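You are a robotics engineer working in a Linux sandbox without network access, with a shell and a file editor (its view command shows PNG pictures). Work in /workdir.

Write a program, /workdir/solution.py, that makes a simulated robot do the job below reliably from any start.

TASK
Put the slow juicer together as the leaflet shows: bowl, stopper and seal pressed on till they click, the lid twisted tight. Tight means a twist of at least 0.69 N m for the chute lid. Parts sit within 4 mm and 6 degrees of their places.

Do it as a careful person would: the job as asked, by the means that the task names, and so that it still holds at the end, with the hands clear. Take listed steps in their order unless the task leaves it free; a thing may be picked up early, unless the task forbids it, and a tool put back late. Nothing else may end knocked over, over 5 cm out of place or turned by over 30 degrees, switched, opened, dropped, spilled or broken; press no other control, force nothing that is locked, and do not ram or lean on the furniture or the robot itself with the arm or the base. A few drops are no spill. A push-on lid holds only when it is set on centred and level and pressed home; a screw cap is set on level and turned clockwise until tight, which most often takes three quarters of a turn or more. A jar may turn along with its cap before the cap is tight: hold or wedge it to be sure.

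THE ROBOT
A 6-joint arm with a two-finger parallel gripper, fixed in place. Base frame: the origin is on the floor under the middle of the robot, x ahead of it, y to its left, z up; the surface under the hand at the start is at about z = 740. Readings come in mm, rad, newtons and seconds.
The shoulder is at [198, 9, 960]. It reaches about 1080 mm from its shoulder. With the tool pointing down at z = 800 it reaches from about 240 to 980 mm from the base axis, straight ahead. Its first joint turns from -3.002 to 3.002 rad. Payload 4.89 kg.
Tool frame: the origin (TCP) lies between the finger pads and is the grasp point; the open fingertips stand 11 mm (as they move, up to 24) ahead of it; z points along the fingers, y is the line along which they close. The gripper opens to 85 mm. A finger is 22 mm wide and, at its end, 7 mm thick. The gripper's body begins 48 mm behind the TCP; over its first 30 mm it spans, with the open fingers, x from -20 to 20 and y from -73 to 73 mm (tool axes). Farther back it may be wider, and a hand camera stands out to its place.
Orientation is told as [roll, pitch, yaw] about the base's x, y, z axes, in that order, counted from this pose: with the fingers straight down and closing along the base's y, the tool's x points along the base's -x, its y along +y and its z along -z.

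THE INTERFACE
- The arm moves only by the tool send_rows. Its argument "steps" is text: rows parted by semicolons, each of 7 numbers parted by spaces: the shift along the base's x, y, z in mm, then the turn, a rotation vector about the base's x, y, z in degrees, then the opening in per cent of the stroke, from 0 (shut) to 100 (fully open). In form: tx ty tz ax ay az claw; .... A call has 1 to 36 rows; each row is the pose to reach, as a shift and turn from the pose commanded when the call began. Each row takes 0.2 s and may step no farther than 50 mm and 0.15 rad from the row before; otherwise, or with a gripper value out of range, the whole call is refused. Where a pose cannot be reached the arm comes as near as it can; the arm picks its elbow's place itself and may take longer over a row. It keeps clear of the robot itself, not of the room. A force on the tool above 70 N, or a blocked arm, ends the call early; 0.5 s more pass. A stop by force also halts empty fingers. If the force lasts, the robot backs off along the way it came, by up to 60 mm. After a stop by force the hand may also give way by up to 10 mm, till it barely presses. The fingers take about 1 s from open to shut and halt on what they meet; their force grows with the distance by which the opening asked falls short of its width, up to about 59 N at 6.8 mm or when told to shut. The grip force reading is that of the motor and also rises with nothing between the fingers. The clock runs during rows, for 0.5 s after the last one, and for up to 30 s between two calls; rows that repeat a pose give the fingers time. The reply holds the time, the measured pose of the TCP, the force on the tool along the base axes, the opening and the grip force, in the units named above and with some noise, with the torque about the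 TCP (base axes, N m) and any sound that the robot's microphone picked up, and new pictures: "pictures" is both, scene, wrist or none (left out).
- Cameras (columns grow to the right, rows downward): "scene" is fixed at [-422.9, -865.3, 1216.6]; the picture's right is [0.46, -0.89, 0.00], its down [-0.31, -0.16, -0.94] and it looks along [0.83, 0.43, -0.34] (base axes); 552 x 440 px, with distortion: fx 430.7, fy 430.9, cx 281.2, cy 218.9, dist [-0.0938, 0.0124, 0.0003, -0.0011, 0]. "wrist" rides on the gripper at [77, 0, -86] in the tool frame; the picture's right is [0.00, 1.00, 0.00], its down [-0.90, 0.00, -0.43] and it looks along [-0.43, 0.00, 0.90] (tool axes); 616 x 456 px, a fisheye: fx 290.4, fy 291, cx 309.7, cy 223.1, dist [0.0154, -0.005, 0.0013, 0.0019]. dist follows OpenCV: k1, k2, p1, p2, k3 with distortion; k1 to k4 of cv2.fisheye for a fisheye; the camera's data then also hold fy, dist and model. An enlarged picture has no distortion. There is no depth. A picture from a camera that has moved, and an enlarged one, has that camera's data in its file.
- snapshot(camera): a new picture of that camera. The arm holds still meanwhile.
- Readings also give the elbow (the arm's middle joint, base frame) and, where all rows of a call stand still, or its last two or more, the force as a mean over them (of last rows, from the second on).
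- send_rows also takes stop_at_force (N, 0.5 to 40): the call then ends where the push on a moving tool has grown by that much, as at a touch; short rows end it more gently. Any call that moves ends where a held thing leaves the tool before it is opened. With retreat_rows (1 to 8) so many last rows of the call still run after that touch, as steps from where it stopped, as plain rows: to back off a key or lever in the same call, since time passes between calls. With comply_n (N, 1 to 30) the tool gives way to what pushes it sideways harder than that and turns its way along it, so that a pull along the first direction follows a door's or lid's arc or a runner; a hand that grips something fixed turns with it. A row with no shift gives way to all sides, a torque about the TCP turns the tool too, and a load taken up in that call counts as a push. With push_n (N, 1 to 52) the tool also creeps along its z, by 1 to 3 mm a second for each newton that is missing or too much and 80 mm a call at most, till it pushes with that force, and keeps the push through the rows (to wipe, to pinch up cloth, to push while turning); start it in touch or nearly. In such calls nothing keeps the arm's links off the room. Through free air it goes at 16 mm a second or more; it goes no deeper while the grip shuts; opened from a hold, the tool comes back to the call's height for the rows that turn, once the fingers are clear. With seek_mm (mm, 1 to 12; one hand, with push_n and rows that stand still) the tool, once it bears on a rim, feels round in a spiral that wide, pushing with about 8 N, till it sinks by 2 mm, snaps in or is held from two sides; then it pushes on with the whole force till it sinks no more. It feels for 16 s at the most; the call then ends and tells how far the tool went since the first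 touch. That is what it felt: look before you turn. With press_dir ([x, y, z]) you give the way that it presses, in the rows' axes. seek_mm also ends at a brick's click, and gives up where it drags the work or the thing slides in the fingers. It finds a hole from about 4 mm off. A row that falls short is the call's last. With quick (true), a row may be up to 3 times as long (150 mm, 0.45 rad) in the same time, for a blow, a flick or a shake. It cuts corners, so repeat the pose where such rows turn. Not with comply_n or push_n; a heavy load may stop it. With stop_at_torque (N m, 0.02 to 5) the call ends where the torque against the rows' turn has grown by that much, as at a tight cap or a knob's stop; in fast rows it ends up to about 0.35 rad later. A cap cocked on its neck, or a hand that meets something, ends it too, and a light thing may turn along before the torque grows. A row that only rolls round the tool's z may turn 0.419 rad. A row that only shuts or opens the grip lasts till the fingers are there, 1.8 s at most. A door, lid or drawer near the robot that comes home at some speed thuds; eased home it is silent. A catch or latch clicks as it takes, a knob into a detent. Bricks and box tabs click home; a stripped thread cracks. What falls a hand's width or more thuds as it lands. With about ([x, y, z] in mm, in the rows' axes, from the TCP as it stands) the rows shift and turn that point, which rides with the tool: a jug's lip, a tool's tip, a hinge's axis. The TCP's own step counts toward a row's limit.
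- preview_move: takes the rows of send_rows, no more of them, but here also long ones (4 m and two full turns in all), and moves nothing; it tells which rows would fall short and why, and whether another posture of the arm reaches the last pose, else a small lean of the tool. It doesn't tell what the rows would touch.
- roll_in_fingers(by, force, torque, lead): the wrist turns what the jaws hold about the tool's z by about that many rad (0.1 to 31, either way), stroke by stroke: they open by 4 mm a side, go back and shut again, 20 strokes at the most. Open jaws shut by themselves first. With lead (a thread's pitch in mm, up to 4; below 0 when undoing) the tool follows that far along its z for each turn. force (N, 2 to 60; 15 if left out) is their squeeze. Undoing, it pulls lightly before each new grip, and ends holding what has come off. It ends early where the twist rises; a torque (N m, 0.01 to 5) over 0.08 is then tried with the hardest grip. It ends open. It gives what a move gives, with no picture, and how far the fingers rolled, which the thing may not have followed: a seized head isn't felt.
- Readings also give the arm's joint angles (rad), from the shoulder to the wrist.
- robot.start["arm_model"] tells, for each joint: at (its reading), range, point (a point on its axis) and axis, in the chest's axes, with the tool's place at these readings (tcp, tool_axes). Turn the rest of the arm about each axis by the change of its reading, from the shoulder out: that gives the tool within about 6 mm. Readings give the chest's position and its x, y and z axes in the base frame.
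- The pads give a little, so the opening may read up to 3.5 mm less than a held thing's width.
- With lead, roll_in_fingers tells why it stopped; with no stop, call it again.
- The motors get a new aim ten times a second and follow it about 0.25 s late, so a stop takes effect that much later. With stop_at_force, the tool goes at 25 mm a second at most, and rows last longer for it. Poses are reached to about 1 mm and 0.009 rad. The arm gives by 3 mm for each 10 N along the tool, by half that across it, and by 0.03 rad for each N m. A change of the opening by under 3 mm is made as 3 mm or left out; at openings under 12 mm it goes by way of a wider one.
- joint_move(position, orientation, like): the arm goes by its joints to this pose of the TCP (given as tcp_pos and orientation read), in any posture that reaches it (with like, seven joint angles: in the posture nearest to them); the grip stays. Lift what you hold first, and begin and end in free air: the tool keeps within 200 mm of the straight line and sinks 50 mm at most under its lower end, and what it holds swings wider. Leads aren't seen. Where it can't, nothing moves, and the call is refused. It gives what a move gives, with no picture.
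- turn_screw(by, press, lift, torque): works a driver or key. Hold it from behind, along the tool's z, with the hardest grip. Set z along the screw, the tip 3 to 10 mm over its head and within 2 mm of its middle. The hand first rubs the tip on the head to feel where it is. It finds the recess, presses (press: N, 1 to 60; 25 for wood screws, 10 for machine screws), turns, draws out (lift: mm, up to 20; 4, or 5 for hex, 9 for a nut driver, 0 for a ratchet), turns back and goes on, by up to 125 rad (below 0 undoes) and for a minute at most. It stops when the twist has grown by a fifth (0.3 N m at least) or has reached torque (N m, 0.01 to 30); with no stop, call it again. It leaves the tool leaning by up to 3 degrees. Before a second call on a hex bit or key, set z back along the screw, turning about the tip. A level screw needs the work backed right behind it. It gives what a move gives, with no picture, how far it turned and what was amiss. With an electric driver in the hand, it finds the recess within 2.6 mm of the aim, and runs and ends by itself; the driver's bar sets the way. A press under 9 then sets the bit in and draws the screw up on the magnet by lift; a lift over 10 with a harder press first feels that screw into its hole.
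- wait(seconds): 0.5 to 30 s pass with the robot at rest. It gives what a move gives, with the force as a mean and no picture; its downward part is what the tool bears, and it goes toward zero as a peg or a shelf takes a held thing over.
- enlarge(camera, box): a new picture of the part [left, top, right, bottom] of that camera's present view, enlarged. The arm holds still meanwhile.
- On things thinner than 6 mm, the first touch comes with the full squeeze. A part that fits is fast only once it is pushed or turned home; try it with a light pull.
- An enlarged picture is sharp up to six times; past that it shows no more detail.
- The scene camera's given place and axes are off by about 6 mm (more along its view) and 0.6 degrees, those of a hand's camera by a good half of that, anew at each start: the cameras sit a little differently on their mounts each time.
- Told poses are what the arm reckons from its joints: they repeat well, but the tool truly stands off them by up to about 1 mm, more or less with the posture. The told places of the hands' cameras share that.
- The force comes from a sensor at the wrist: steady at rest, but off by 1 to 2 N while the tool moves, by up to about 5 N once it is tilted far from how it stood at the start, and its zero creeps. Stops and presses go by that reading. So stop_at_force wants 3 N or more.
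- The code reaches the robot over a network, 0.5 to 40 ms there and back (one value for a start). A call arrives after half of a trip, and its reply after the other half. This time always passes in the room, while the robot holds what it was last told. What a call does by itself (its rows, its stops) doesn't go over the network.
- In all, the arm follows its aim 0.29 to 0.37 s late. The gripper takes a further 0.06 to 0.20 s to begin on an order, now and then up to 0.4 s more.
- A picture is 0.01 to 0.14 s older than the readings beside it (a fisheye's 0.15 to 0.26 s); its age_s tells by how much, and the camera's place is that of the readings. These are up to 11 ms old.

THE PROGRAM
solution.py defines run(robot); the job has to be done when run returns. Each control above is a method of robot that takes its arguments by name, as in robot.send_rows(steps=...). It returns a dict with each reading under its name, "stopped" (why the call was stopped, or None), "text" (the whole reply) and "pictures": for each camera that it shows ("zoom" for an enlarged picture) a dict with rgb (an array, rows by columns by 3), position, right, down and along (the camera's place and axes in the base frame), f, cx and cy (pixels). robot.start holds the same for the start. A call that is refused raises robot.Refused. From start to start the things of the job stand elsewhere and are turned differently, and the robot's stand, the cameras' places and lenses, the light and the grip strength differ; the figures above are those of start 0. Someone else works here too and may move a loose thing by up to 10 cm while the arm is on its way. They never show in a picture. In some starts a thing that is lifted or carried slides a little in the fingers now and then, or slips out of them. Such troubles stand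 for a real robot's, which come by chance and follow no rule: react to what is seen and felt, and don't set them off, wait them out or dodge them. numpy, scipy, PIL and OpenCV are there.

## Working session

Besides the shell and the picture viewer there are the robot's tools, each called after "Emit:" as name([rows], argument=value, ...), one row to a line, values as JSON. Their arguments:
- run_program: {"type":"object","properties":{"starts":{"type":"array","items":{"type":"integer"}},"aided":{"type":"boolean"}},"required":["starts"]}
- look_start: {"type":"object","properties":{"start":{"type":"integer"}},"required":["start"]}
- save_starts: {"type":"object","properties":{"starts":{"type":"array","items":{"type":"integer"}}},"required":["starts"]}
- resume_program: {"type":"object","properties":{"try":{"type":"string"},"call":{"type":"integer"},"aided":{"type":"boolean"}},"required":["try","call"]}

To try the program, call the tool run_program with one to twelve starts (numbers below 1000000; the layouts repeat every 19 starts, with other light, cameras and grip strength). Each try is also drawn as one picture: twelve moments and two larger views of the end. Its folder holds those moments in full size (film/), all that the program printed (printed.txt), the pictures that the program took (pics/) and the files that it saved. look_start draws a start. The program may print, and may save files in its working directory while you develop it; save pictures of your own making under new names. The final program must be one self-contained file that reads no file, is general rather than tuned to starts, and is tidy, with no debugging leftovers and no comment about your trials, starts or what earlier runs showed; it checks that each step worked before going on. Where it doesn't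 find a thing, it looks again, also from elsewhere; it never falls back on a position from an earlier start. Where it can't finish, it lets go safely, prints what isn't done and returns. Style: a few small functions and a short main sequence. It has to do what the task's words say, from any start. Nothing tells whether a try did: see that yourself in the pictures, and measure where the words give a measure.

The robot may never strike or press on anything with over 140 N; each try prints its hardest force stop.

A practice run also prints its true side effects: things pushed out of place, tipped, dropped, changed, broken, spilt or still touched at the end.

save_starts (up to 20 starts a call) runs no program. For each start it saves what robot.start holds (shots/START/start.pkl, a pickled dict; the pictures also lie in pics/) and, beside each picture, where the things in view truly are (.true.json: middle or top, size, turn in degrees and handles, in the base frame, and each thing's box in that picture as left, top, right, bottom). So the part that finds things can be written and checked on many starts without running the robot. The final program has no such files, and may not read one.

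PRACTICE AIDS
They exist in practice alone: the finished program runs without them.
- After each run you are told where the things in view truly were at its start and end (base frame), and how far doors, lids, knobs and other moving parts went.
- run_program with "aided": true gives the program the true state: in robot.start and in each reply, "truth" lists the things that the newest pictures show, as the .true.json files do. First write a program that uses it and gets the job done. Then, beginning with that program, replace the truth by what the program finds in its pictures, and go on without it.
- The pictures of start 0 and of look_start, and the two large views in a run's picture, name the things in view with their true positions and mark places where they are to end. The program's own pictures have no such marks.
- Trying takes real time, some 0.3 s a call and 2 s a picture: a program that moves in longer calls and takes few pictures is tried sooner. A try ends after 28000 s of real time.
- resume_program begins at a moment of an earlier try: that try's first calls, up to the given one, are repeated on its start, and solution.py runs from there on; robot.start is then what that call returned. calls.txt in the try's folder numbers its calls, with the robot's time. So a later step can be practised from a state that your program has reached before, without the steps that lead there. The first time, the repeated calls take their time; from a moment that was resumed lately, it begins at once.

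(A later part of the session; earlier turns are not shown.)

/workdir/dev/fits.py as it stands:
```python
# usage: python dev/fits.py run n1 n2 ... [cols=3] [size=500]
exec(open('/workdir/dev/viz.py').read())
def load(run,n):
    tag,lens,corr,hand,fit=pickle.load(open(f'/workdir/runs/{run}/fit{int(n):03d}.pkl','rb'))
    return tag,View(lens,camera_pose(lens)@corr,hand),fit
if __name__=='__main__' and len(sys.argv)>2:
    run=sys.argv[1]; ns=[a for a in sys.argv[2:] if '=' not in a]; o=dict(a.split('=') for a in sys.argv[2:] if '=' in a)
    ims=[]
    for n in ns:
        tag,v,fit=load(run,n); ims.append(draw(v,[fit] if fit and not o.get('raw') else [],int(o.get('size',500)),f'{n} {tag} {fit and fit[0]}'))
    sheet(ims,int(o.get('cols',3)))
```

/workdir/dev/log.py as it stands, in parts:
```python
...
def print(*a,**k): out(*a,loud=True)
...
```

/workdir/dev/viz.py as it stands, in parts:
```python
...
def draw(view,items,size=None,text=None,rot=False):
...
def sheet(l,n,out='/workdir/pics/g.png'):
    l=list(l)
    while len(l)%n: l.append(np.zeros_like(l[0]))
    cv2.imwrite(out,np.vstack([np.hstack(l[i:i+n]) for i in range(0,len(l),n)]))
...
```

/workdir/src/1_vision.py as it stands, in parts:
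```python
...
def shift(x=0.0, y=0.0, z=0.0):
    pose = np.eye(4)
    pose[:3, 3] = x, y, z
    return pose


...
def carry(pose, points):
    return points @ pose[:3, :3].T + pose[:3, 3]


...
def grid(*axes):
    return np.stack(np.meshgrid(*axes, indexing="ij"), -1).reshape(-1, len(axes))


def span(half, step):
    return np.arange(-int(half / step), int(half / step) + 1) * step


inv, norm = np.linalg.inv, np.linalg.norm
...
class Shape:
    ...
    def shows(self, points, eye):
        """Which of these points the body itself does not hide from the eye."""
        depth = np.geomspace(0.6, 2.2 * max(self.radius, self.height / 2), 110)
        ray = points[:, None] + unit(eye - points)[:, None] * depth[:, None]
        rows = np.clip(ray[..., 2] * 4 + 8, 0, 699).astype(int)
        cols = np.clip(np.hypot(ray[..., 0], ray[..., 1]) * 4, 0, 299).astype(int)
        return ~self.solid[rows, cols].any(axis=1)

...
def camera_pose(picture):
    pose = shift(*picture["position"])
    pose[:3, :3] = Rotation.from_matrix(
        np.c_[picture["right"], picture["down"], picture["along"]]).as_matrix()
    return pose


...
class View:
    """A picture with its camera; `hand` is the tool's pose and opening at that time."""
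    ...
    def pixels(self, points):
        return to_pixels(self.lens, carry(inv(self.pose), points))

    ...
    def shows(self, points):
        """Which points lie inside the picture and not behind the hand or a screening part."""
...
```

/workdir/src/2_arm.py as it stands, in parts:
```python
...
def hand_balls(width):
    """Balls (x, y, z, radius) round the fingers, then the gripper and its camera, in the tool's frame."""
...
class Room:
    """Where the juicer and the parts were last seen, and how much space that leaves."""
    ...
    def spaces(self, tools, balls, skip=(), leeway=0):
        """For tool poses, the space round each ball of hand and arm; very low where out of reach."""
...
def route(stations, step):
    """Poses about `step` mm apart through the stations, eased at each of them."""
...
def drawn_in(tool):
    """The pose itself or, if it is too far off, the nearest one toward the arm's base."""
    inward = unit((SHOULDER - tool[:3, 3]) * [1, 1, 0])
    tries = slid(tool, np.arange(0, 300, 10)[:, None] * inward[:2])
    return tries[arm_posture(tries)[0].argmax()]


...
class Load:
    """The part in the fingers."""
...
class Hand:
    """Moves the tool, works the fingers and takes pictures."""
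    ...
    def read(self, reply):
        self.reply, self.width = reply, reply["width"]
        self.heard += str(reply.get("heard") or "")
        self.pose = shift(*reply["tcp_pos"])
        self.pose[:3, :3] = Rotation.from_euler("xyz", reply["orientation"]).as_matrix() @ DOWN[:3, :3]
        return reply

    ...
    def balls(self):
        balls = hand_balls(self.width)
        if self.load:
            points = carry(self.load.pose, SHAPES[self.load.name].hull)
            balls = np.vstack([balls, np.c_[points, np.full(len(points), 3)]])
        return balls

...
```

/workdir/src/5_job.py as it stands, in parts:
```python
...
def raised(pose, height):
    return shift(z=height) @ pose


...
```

```bash
cd /workdir; python dev/fits.py 048_start11 13 14 15 16 19 22 size=500; cp pics/g.png pics/h.png; python dev/fits.py 048_start1 31 32 38 39 45 46 47 71 size=380 cols=4; grep -A45 "turning stopper" runs/048_start1/log.txt | grep -v "resting#" | sed -n 22,60p | cut -c1-170
```

```text
 180  364.1 grip stopper 20.9 24.2 [0.2, -0.2, 0.2]
 181  364.1 gauge stopper 0.3 [-0.53, -0.2, 0.0] [0.0, -0.0, -0.0] 20.9 #44
 183  366.5 gauge stopper 0.33 [0.31, 0.11, -0.19] [-0.03, 1.51, 0.0] 20.9 #45
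 185  372.7 gauge stopper 0.22 [14.11, 0.72, 3.24] [-0.3, 12.16, 0.01] 21.5 #46
 188  378.1 lowered [-0.54, -0.24, 8.73] [1.2, -0.5, 1.7] True
 189  378.1 gauge stopper 0.31 [-11.87, -0.52, -8.83] [-0.2, -15.74, 0.01] 21.5 #47
 190  391.2    ! send_rows  {'the tool went since the first touch': [-3.3, 8.8, -1.1]} [470.5, -490.2, 919.1]
 190  391.2 felt [-7.9, -8.3, 19.44] [-3.3, -3.5, 8.5] [-0.07, 0.24, -0.04]
 200  408.9 push 12 -14.3 [-0.9, 2.5, 11.4] [0.06, 0.12, 0.01] 0.0 38.7
 201  410.8 push 20 -14.4 [-1.9, 4.2, 19.7] [0.13, 0.15, 0.01] 0.0 38.8
 202  412.6 push 28 -14.4 [-2.6, 5.7, 26.2] [0.14, 0.15, 0.02] 0.0 39.4
 203  414.4 push 36 -14.5 [-3.7, 7.6, 36.9] [0.21, 0.18, 0.02] 0.0 38.2
 204  416.3 push 44 -14.5 [-4.4, 9.0, 43.2] [0.21, 0.18, 0.03] 0.0 38.8
 205  418.1 push 52 -14.6 [-5.5, 10.6, 51.9] [0.25, 0.17, 0.02] 0.0 39.0
 206  420.0 push 52 -14.6 [-5.2, 10.4, 52.0] [0.27, 0.2, 0.02] 0.0 39.2
 210  429.8 push 12 -14.2 [-0.9, 2.3, 11.2] [0.13, 0.11, 0.0] 0.0 39.4
 211  431.6 push 20 -14.3 [-1.5, 3.9, 19.6] [0.15, 0.16, 0.01] 0.0 38.8
 212  433.5 push 28 -14.4 [-2.3, 5.7, 28.2] [0.18, 0.18, 0.01] 0.0 38.5
 213  435.3 push 36 -14.4 [-3.2, 7.1, 37.1] [0.23, 0.2, 0.02] 0.0 39.1
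 214  437.2 push 44 -14.4 [-3.8, 8.2, 43.1] [0.25, 0.21, 0.02] 0.0 38.8
 215  439.0 push 52 -14.5 [-4.3, 10.1, 51.8] [0.26, 0.26, 0.01] 0.0 38.8
 216  440.9 push 52 -14.5 [-4.5, 10.0, 51.7] [0.26, 0.24, 0.02] 0.0 38.8
 220  450.6 push 12 -14.3 [-1.7, 2.1, 11.4] [0.16, -0.01, 0.02] 0.0 38.7
 221  452.5 push 20 -14.4 [-2.5, 3.7, 19.7] [0.24, 0.02, 0.03] 0.0 38.7
 222  454.3 push 28 -14.4 [-3.5, 5.6, 28.2] [0.26, 0.03, 0.03] 0.0 38.8
 223  456.2 push 36 -14.5 [-4.2, 6.8, 36.7] [0.37, 0.07, 0.03] 0.0 39.2
 224  458.0 push 44 -14.5 [-4.8, 7.9, 43.3] [0.39, 0.07, 0.03] 0.0 38.8
 225  459.9 push 52 -14.6 [-5.8, 9.4, 52.0] [0.43, 0.07, 0.03] 0.0 38.3
 226  461.7 push 52 -14.6 [-6.3, 9.6, 51.7] [0.39, -0.01, 0.02] 0.0 39.2
 227  464.0 MISHAP stopper the stopper does not click
 227  464.0 == checkpoint mishap 227
 232  473.3 resting stopper [0.18, 0.17, 0.13, 0.09, 0.09, 0.08, 0.07, 0.07] [510.74, -505.6, 750.93] 90.0 #48
--
 238  486.3 turning stopper 13.33 [18.81, -51.68, -160.0] [-30.31, 17.5, -120.0] 180.0 90.0 [-21.84, 4.44, -3.07]
 240  492.7 see stopper 0.95 [-0.21, 0.19, 0.0] 0.0 #53
 247  502.4 see stopper 0.93 [0.01, -0.48, 0.0] 0.0 #54
 251  507.9 grip stopper 21.2 27.4 [-0.1, -1.5, -0.3]
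 252  507.9 gauge stopper 0.85 [-0.0, 0.72, -0.0] [0.0, 0.0, 0.0] 21.2 #55
 254  510.3 gauge stopper 0.76 [0.11, 0.02, -0.13] [0.13, 0.08, 0.06] 21.2 #56
```

View /workdir/pics/h.png

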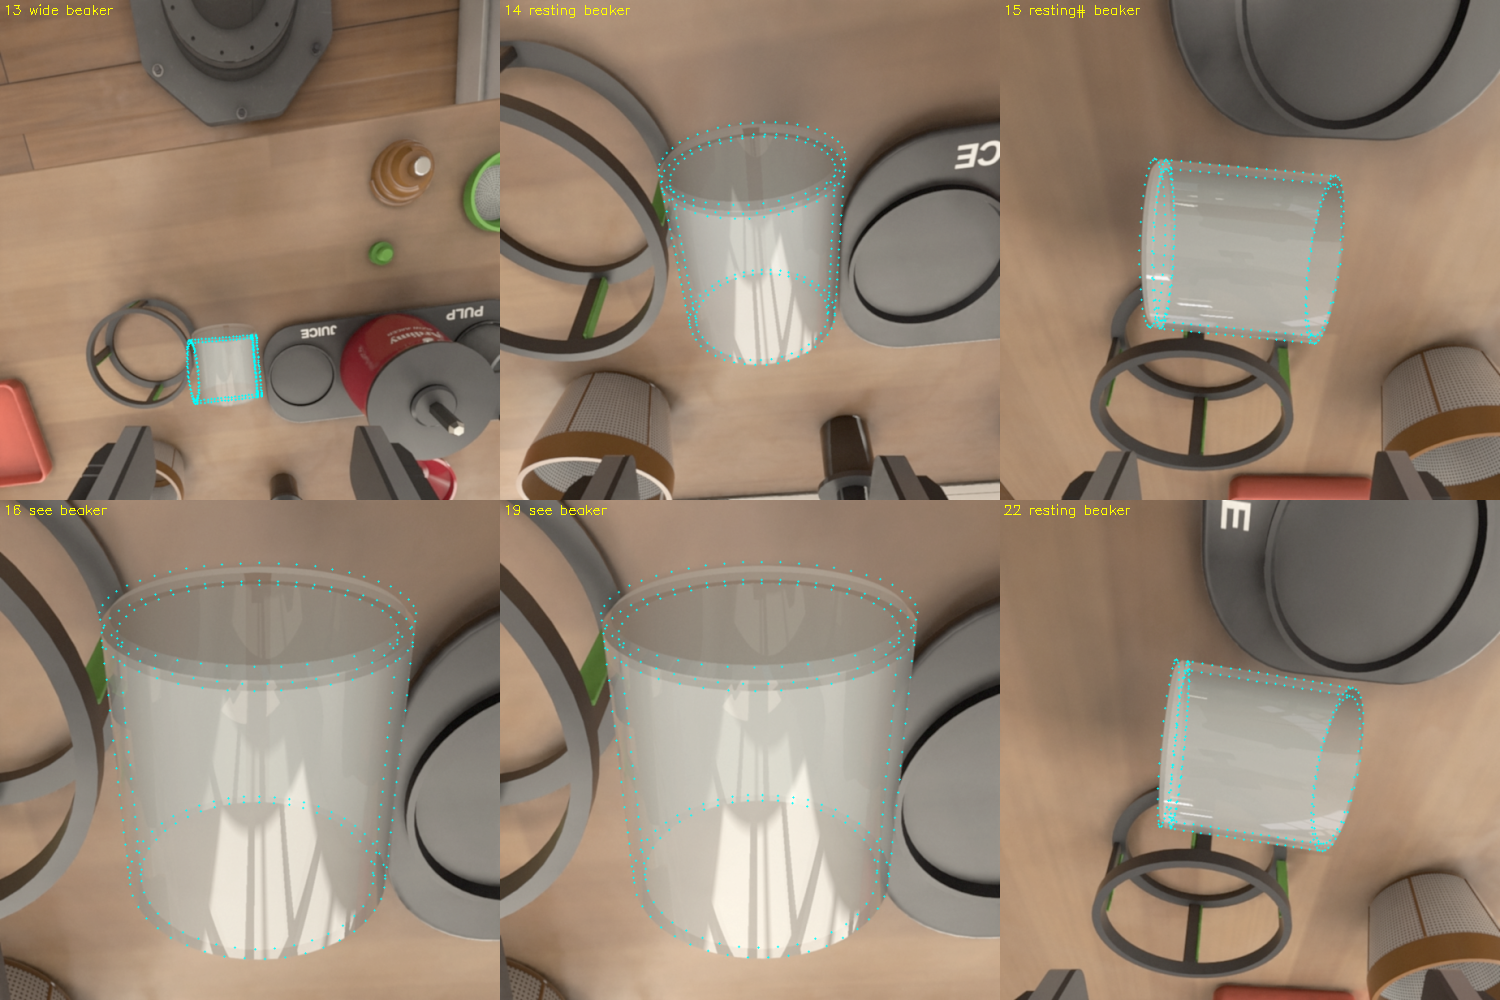

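View /workdir/pics/g.png

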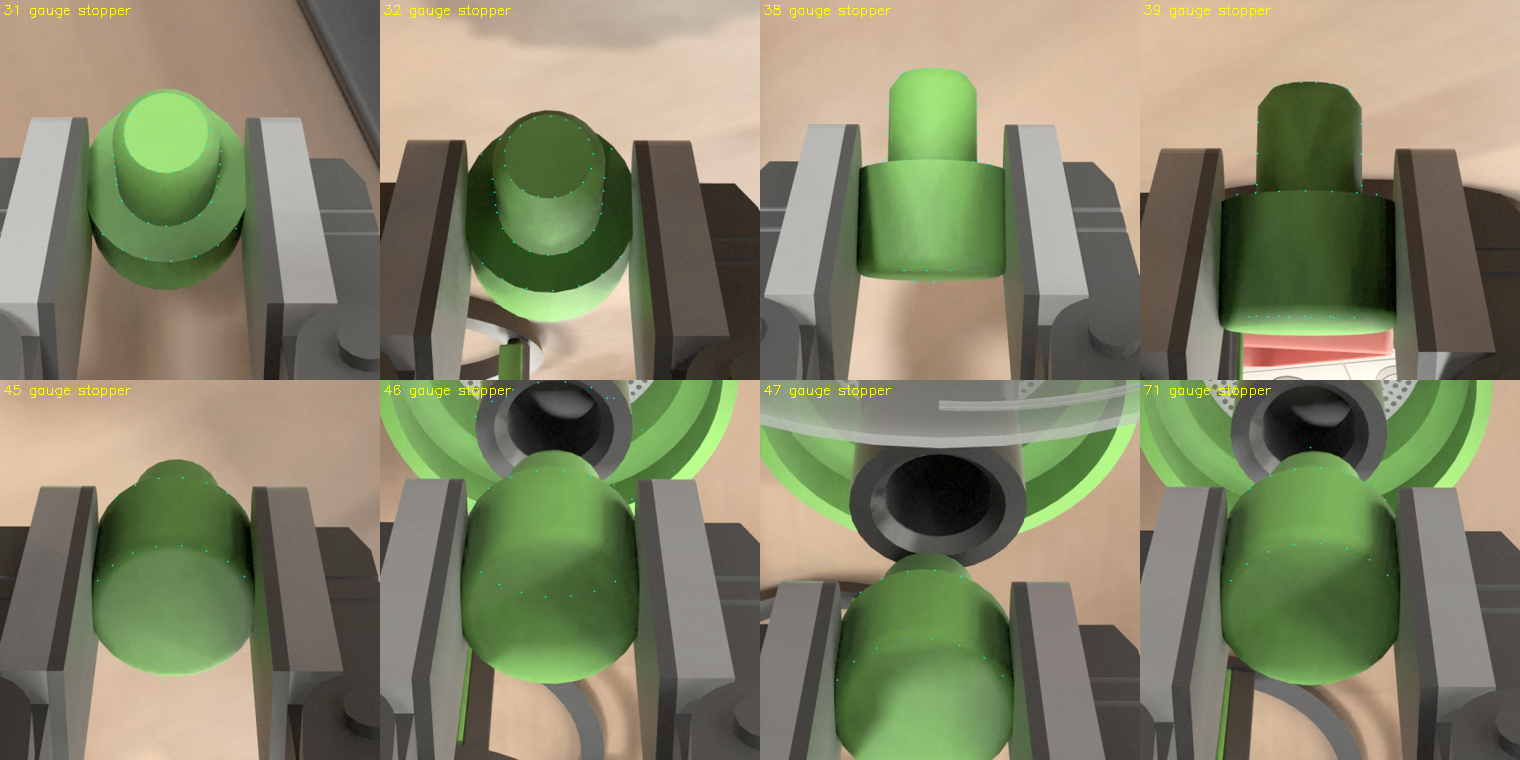

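```bash
cd /workdir; cat > dev/t3.py <<'E'
exec(open('/workdir/dev/fits.py').read().split("if __name__")[0])
ims=[]
for run,ns in (('048_start7',(107,108,109,110)),('048_start3',(106,107,108,109))):
    for n in ns:
        t,v,f=load(run,n); ims.append(draw(v,[f],380,f'{n} {t} {f[0]}'))
sheet(ims,4,'/workdir/pics/h.png')
E
python dev/t3.py; cat > solution.py <<'E'
import pickle
def run(robot):
    L=[]
    for w in (85,67,44,28,21,14,4):
        r=robot.send_rows(steps='; '.join([f'0 0 0 0 0 0 {w/.85:.1f}']*4)); r=robot.snapshot(camera='wrist') ; L.append((w,r['pictures']['wrist']))
    pickle.dump(L,open('hands.pkl','wb'))
E
```

```text
(no output)
```

Emit:
run_program(starts=[1])

```text
start 1: the program ran to its end; ended at 13 s after 14 calls; force stops 0; side effects: none; picture: runs/049_start1/film.png
truly, at the start (base frame, mm): 
truly, at the end (base frame, mm):
```

View /workdir/pics/h.png

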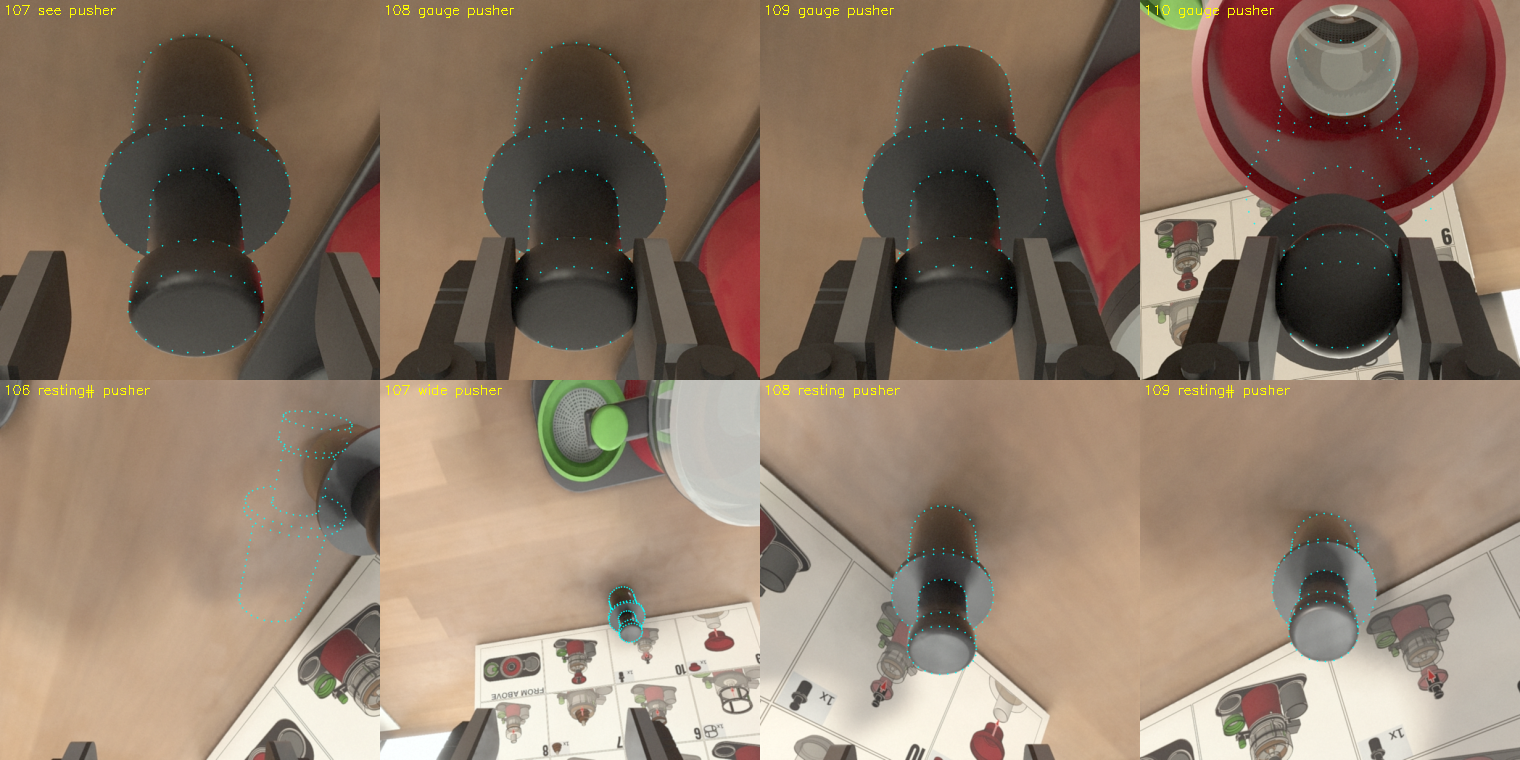

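```bash
cd /workdir; cat > dev/off.py <<'E'
exec(open('/workdir/dev/fits.py').read().split("if __name__")[0])
def log(*a,view=None,fit=None): print(*[np.round(np.float64(x),2).tolist() if isinstance(x,(np.ndarray,float,np.floating)) else x for x in a])
def state(run,n):
    n,r,h,l=pickle.load(open(f'/workdir/runs/{run}/ck_{n}.pkl','rb')); room=Room(); room.__dict__.update(r); hand=Hand.__new__(Hand); hand.__dict__.update(h); hand.room=room; hand.load=l and Load(**l); return hand,room
E
cat > dev/t3.py <<'E'
exec(open('/workdir/dev/off.py').read())
hand,room=state('048_start7',445)
goal=hand.pose; start=raised(hand.load.source@inv(hand.load.pose),70); hand.pose=start; balls=hand.balls()
for height in np.arange(1050,1300,35):
    up, over = (drawn_in(shift(z=max(0, height - end[2, 3])) @ end) for end in (start, goal))
    poses=route([start,up,over,goal],25); sp=room.spaces(poses,balls,leeway=7); i,j=np.unravel_index(sp.argmin(),sp.shape)
    print(height,sp.min().round(1),i,len(poses),j,len(hand_balls(10)),len(balls),poses[i][:3,3].round(),up[:3,3].round(),over[:3,3].round())
L=pickle.load(open('/workdir/runs/049_start1/hands.pkl','rb')); ims=[]
for w,p in L:
    pose=camera_pose(p); tool=pose@inv(np.linalg.inv(np.eye(4))@np.array([[0,-.903,-.43,77],[1,0,0,0],[0,-.43,.903,-86],[0,0,0,1]]))
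    v=View(p,pose,(tool,w)); im=(255*(p['rgb']/255.)**.6).astype(np.uint8)[:,:,::-1].copy(); im=cv2.resize(im,None,fx=2,fy=2,interpolation=cv2.INTER_CUBIC)
    pts=carry(tool,grid(np.arange(-120,40,3.),span(110,3),[40])); ok=v.shows(pts)
    for u in v.pixels(pts[ok]): cv2.circle(im,np.int32(2*u+.5),1,(0,255,0),-1)
    ims.append(im[420:900,380:860])
sheet(ims,4)
E
python dev/t3.py
```

```text
1050 -3.0 38 51 42 37 102 [ 509. -562. 1101.] [ 547. -647. 1050.] [ 499. -541. 1114.]
1085 -3.0 41 54 40 37 102 [ 506. -559. 1108.] [ 535. -631. 1085.] [ 499. -541. 1114.]
1120 -3.0 35 56 97 37 102 [ 509. -573. 1120.] [ 523. -615. 1120.] [ 499. -541. 1120.]
1155 -1.7 11 60 42 37 102 [ 517. -608. 1121.] [ 511. -599. 1155.] [ 499. -541. 1155.]
1190 -2.6 7 64 99 37 102 [ 531. -626. 1039.] [ 499. -583. 1190.] [ 499. -541. 1190.]
1225 -2.9 11 69 41 37 102 [ 509. -596. 1111.] [ 481. -559. 1225.] [ 499. -541. 1225.]
1260 -2.8 9 73 58 37 102 [ 517. -607. 1063.] [ 463. -535. 1260.] [ 499. -541. 1260.]
1295 -2.8 7 78 98 37 102 [ 527. -621. 1011.] [ 438. -503. 1295.] [ 499. -541. 1295.]
```

View /workdir/pics/g.png

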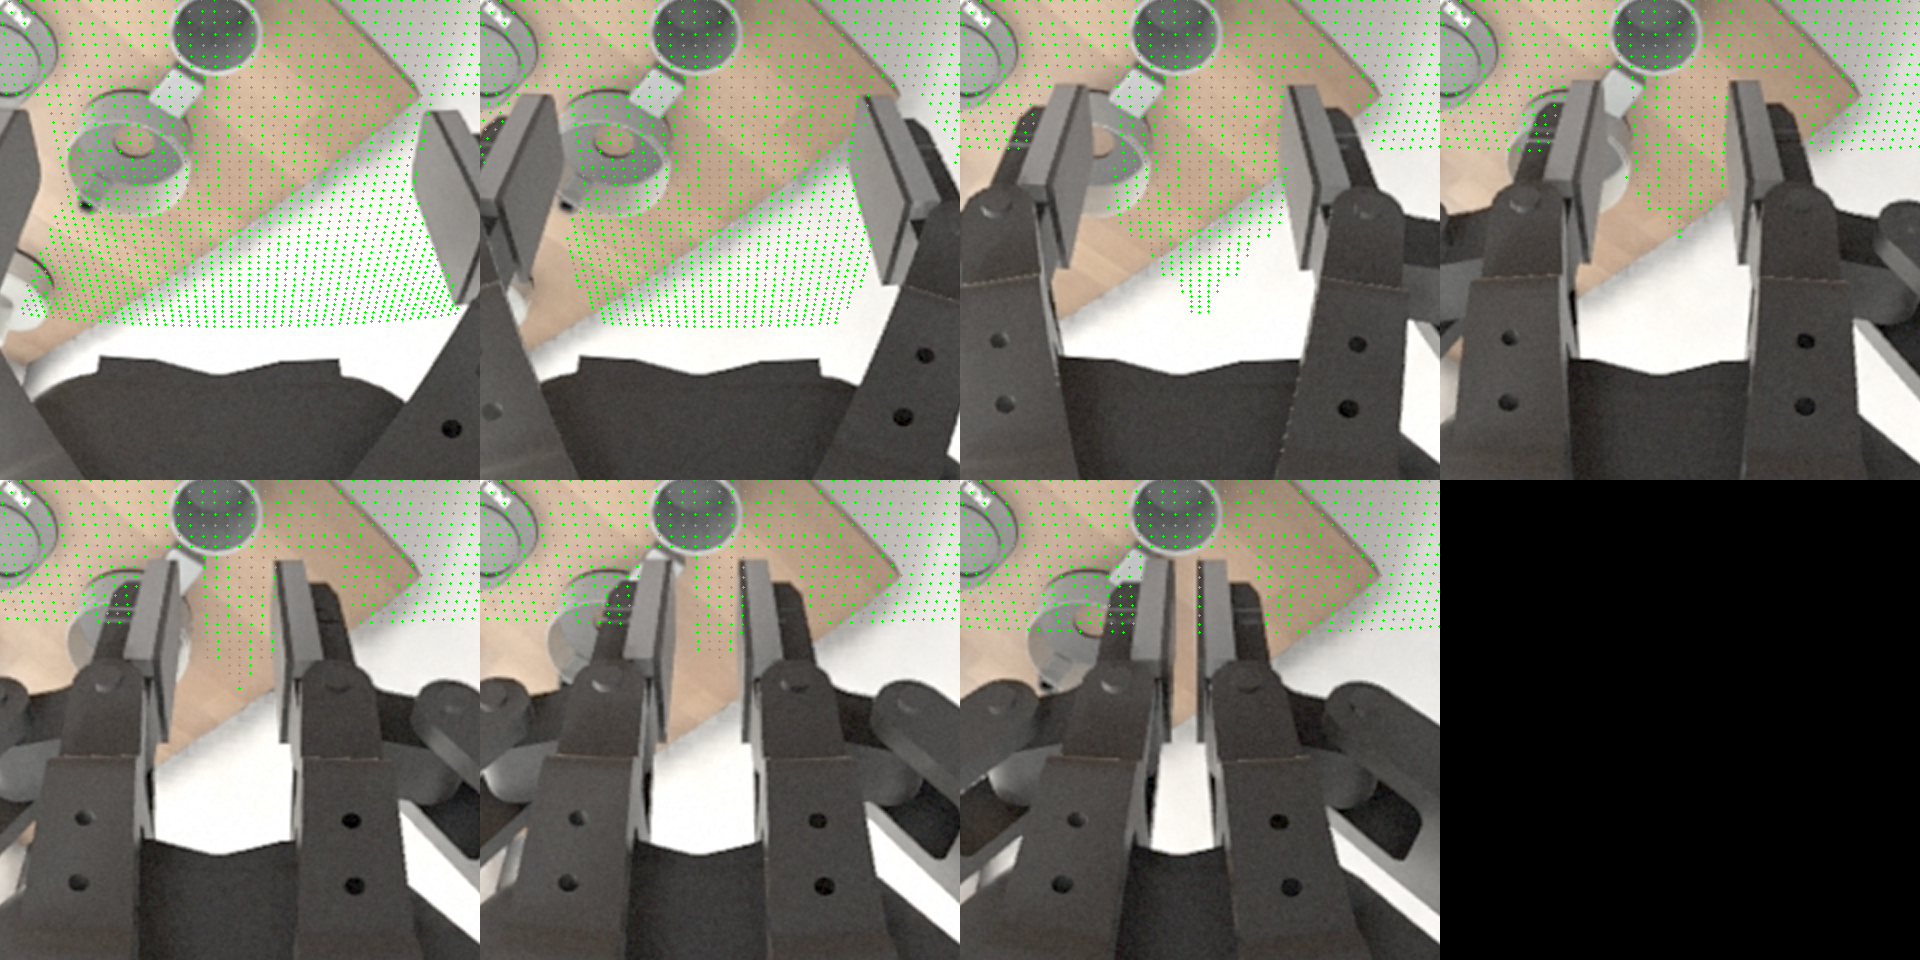

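```bash
cd /workdir; cat > dev/stat.py <<'E'
import sys,glob,re,collections
D=collections.defaultdict(list)
for f in sorted(glob.glob(f'/workdir/runs/{sys.argv[1]}*/log.txt')):
    cur=None
    for l in open(f):
        w=l.split()
        if len(w)<4: continue
        if w[2]=='plan': cur=w[3]
        if w[2]=='turning': cur='turn-'+w[3]
        if w[2] in('lowered','felt'): D[cur].append(('>' if w[2]=='felt' else ' ')+f"{eval(re.search(r'\[.*?\]',l).group())[2]:.1f}")
        if w[2]=='push': D['push-'+cur].append((' '+w[4]+':' if w[3]=='12' else '')+w[3]+',')
for k,v in D.items(): print(k,''.join(v)[:330])
E
python dev/stat.py 048
```

```text
cup  -0.1 -0.5 -0.1 0.0 -0.1 -0.3 -0.1 0.2 -0.2
beaker  -0.4 0.1 0.1 -0.4 0.2 0.1 0.2 0.1
sieve  -0.2 0.1 0.0 -0.1 0.3 0.3 0.3 0.3
bowl  1.8 1.7 1.9 1.1 1.8 1.2 1.1 1.7
push-bowl  1.1:12,20,28, 2.3:12,20,28, 2.1:12,20,28,36, 2.1:12,20,28, 2.5:12,20,28,36, 2.3:12,20,28, 3.3:12,20,28,36,44, 2.6:12,20,28,36,
turn-stopper  0.1 -2.0 0.3 -2.3 -0.1 -0.3 0.3 -1.1 0.5 -1.7 0.4 -0.5 0.2 -0.4 0.3 -0.2
stopper  8.7>19.4 9.2>1.0 1.5 1.2 1.6 -0.2 0.8 0.0
push-stopper  -14.3:12,20,28,36,44,52,52, -14.2:12,20,28,36,44,52,52, -14.3:12,20,28,36,44,52,52, 0.9:12,20, 2.0:12,20, 1.8:12,20,28, 2.0:12,20,28, 1.3:12, 2.1:12,20,28,36, 1.8:12,
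seal  1.0 35.2 1.1 35.3 1.7 34.8 1.4
push-seal  1.05:12,20,28, 1.85:12,20,28, 1.55:12,20,28, 1.65:12,20,28, 2.15:12,20,28, 1.75:12,20,28,36, 2.75:12,20,28,
frame  2.4 -0.1 0.1 0.2 -0.0 0.2 0.0
basket  0.4 0.4 0.3 -0.1 0.3 -0.1 0.3
auger  0.4 0.8 2.2 1.1 2.0
lid  1.8 1.3 2.0 2.0 1.2
hopper  0.4 0.2 0.0 0.0 -0.1
pusher  0.6 -0.1 0.9 2.2
```

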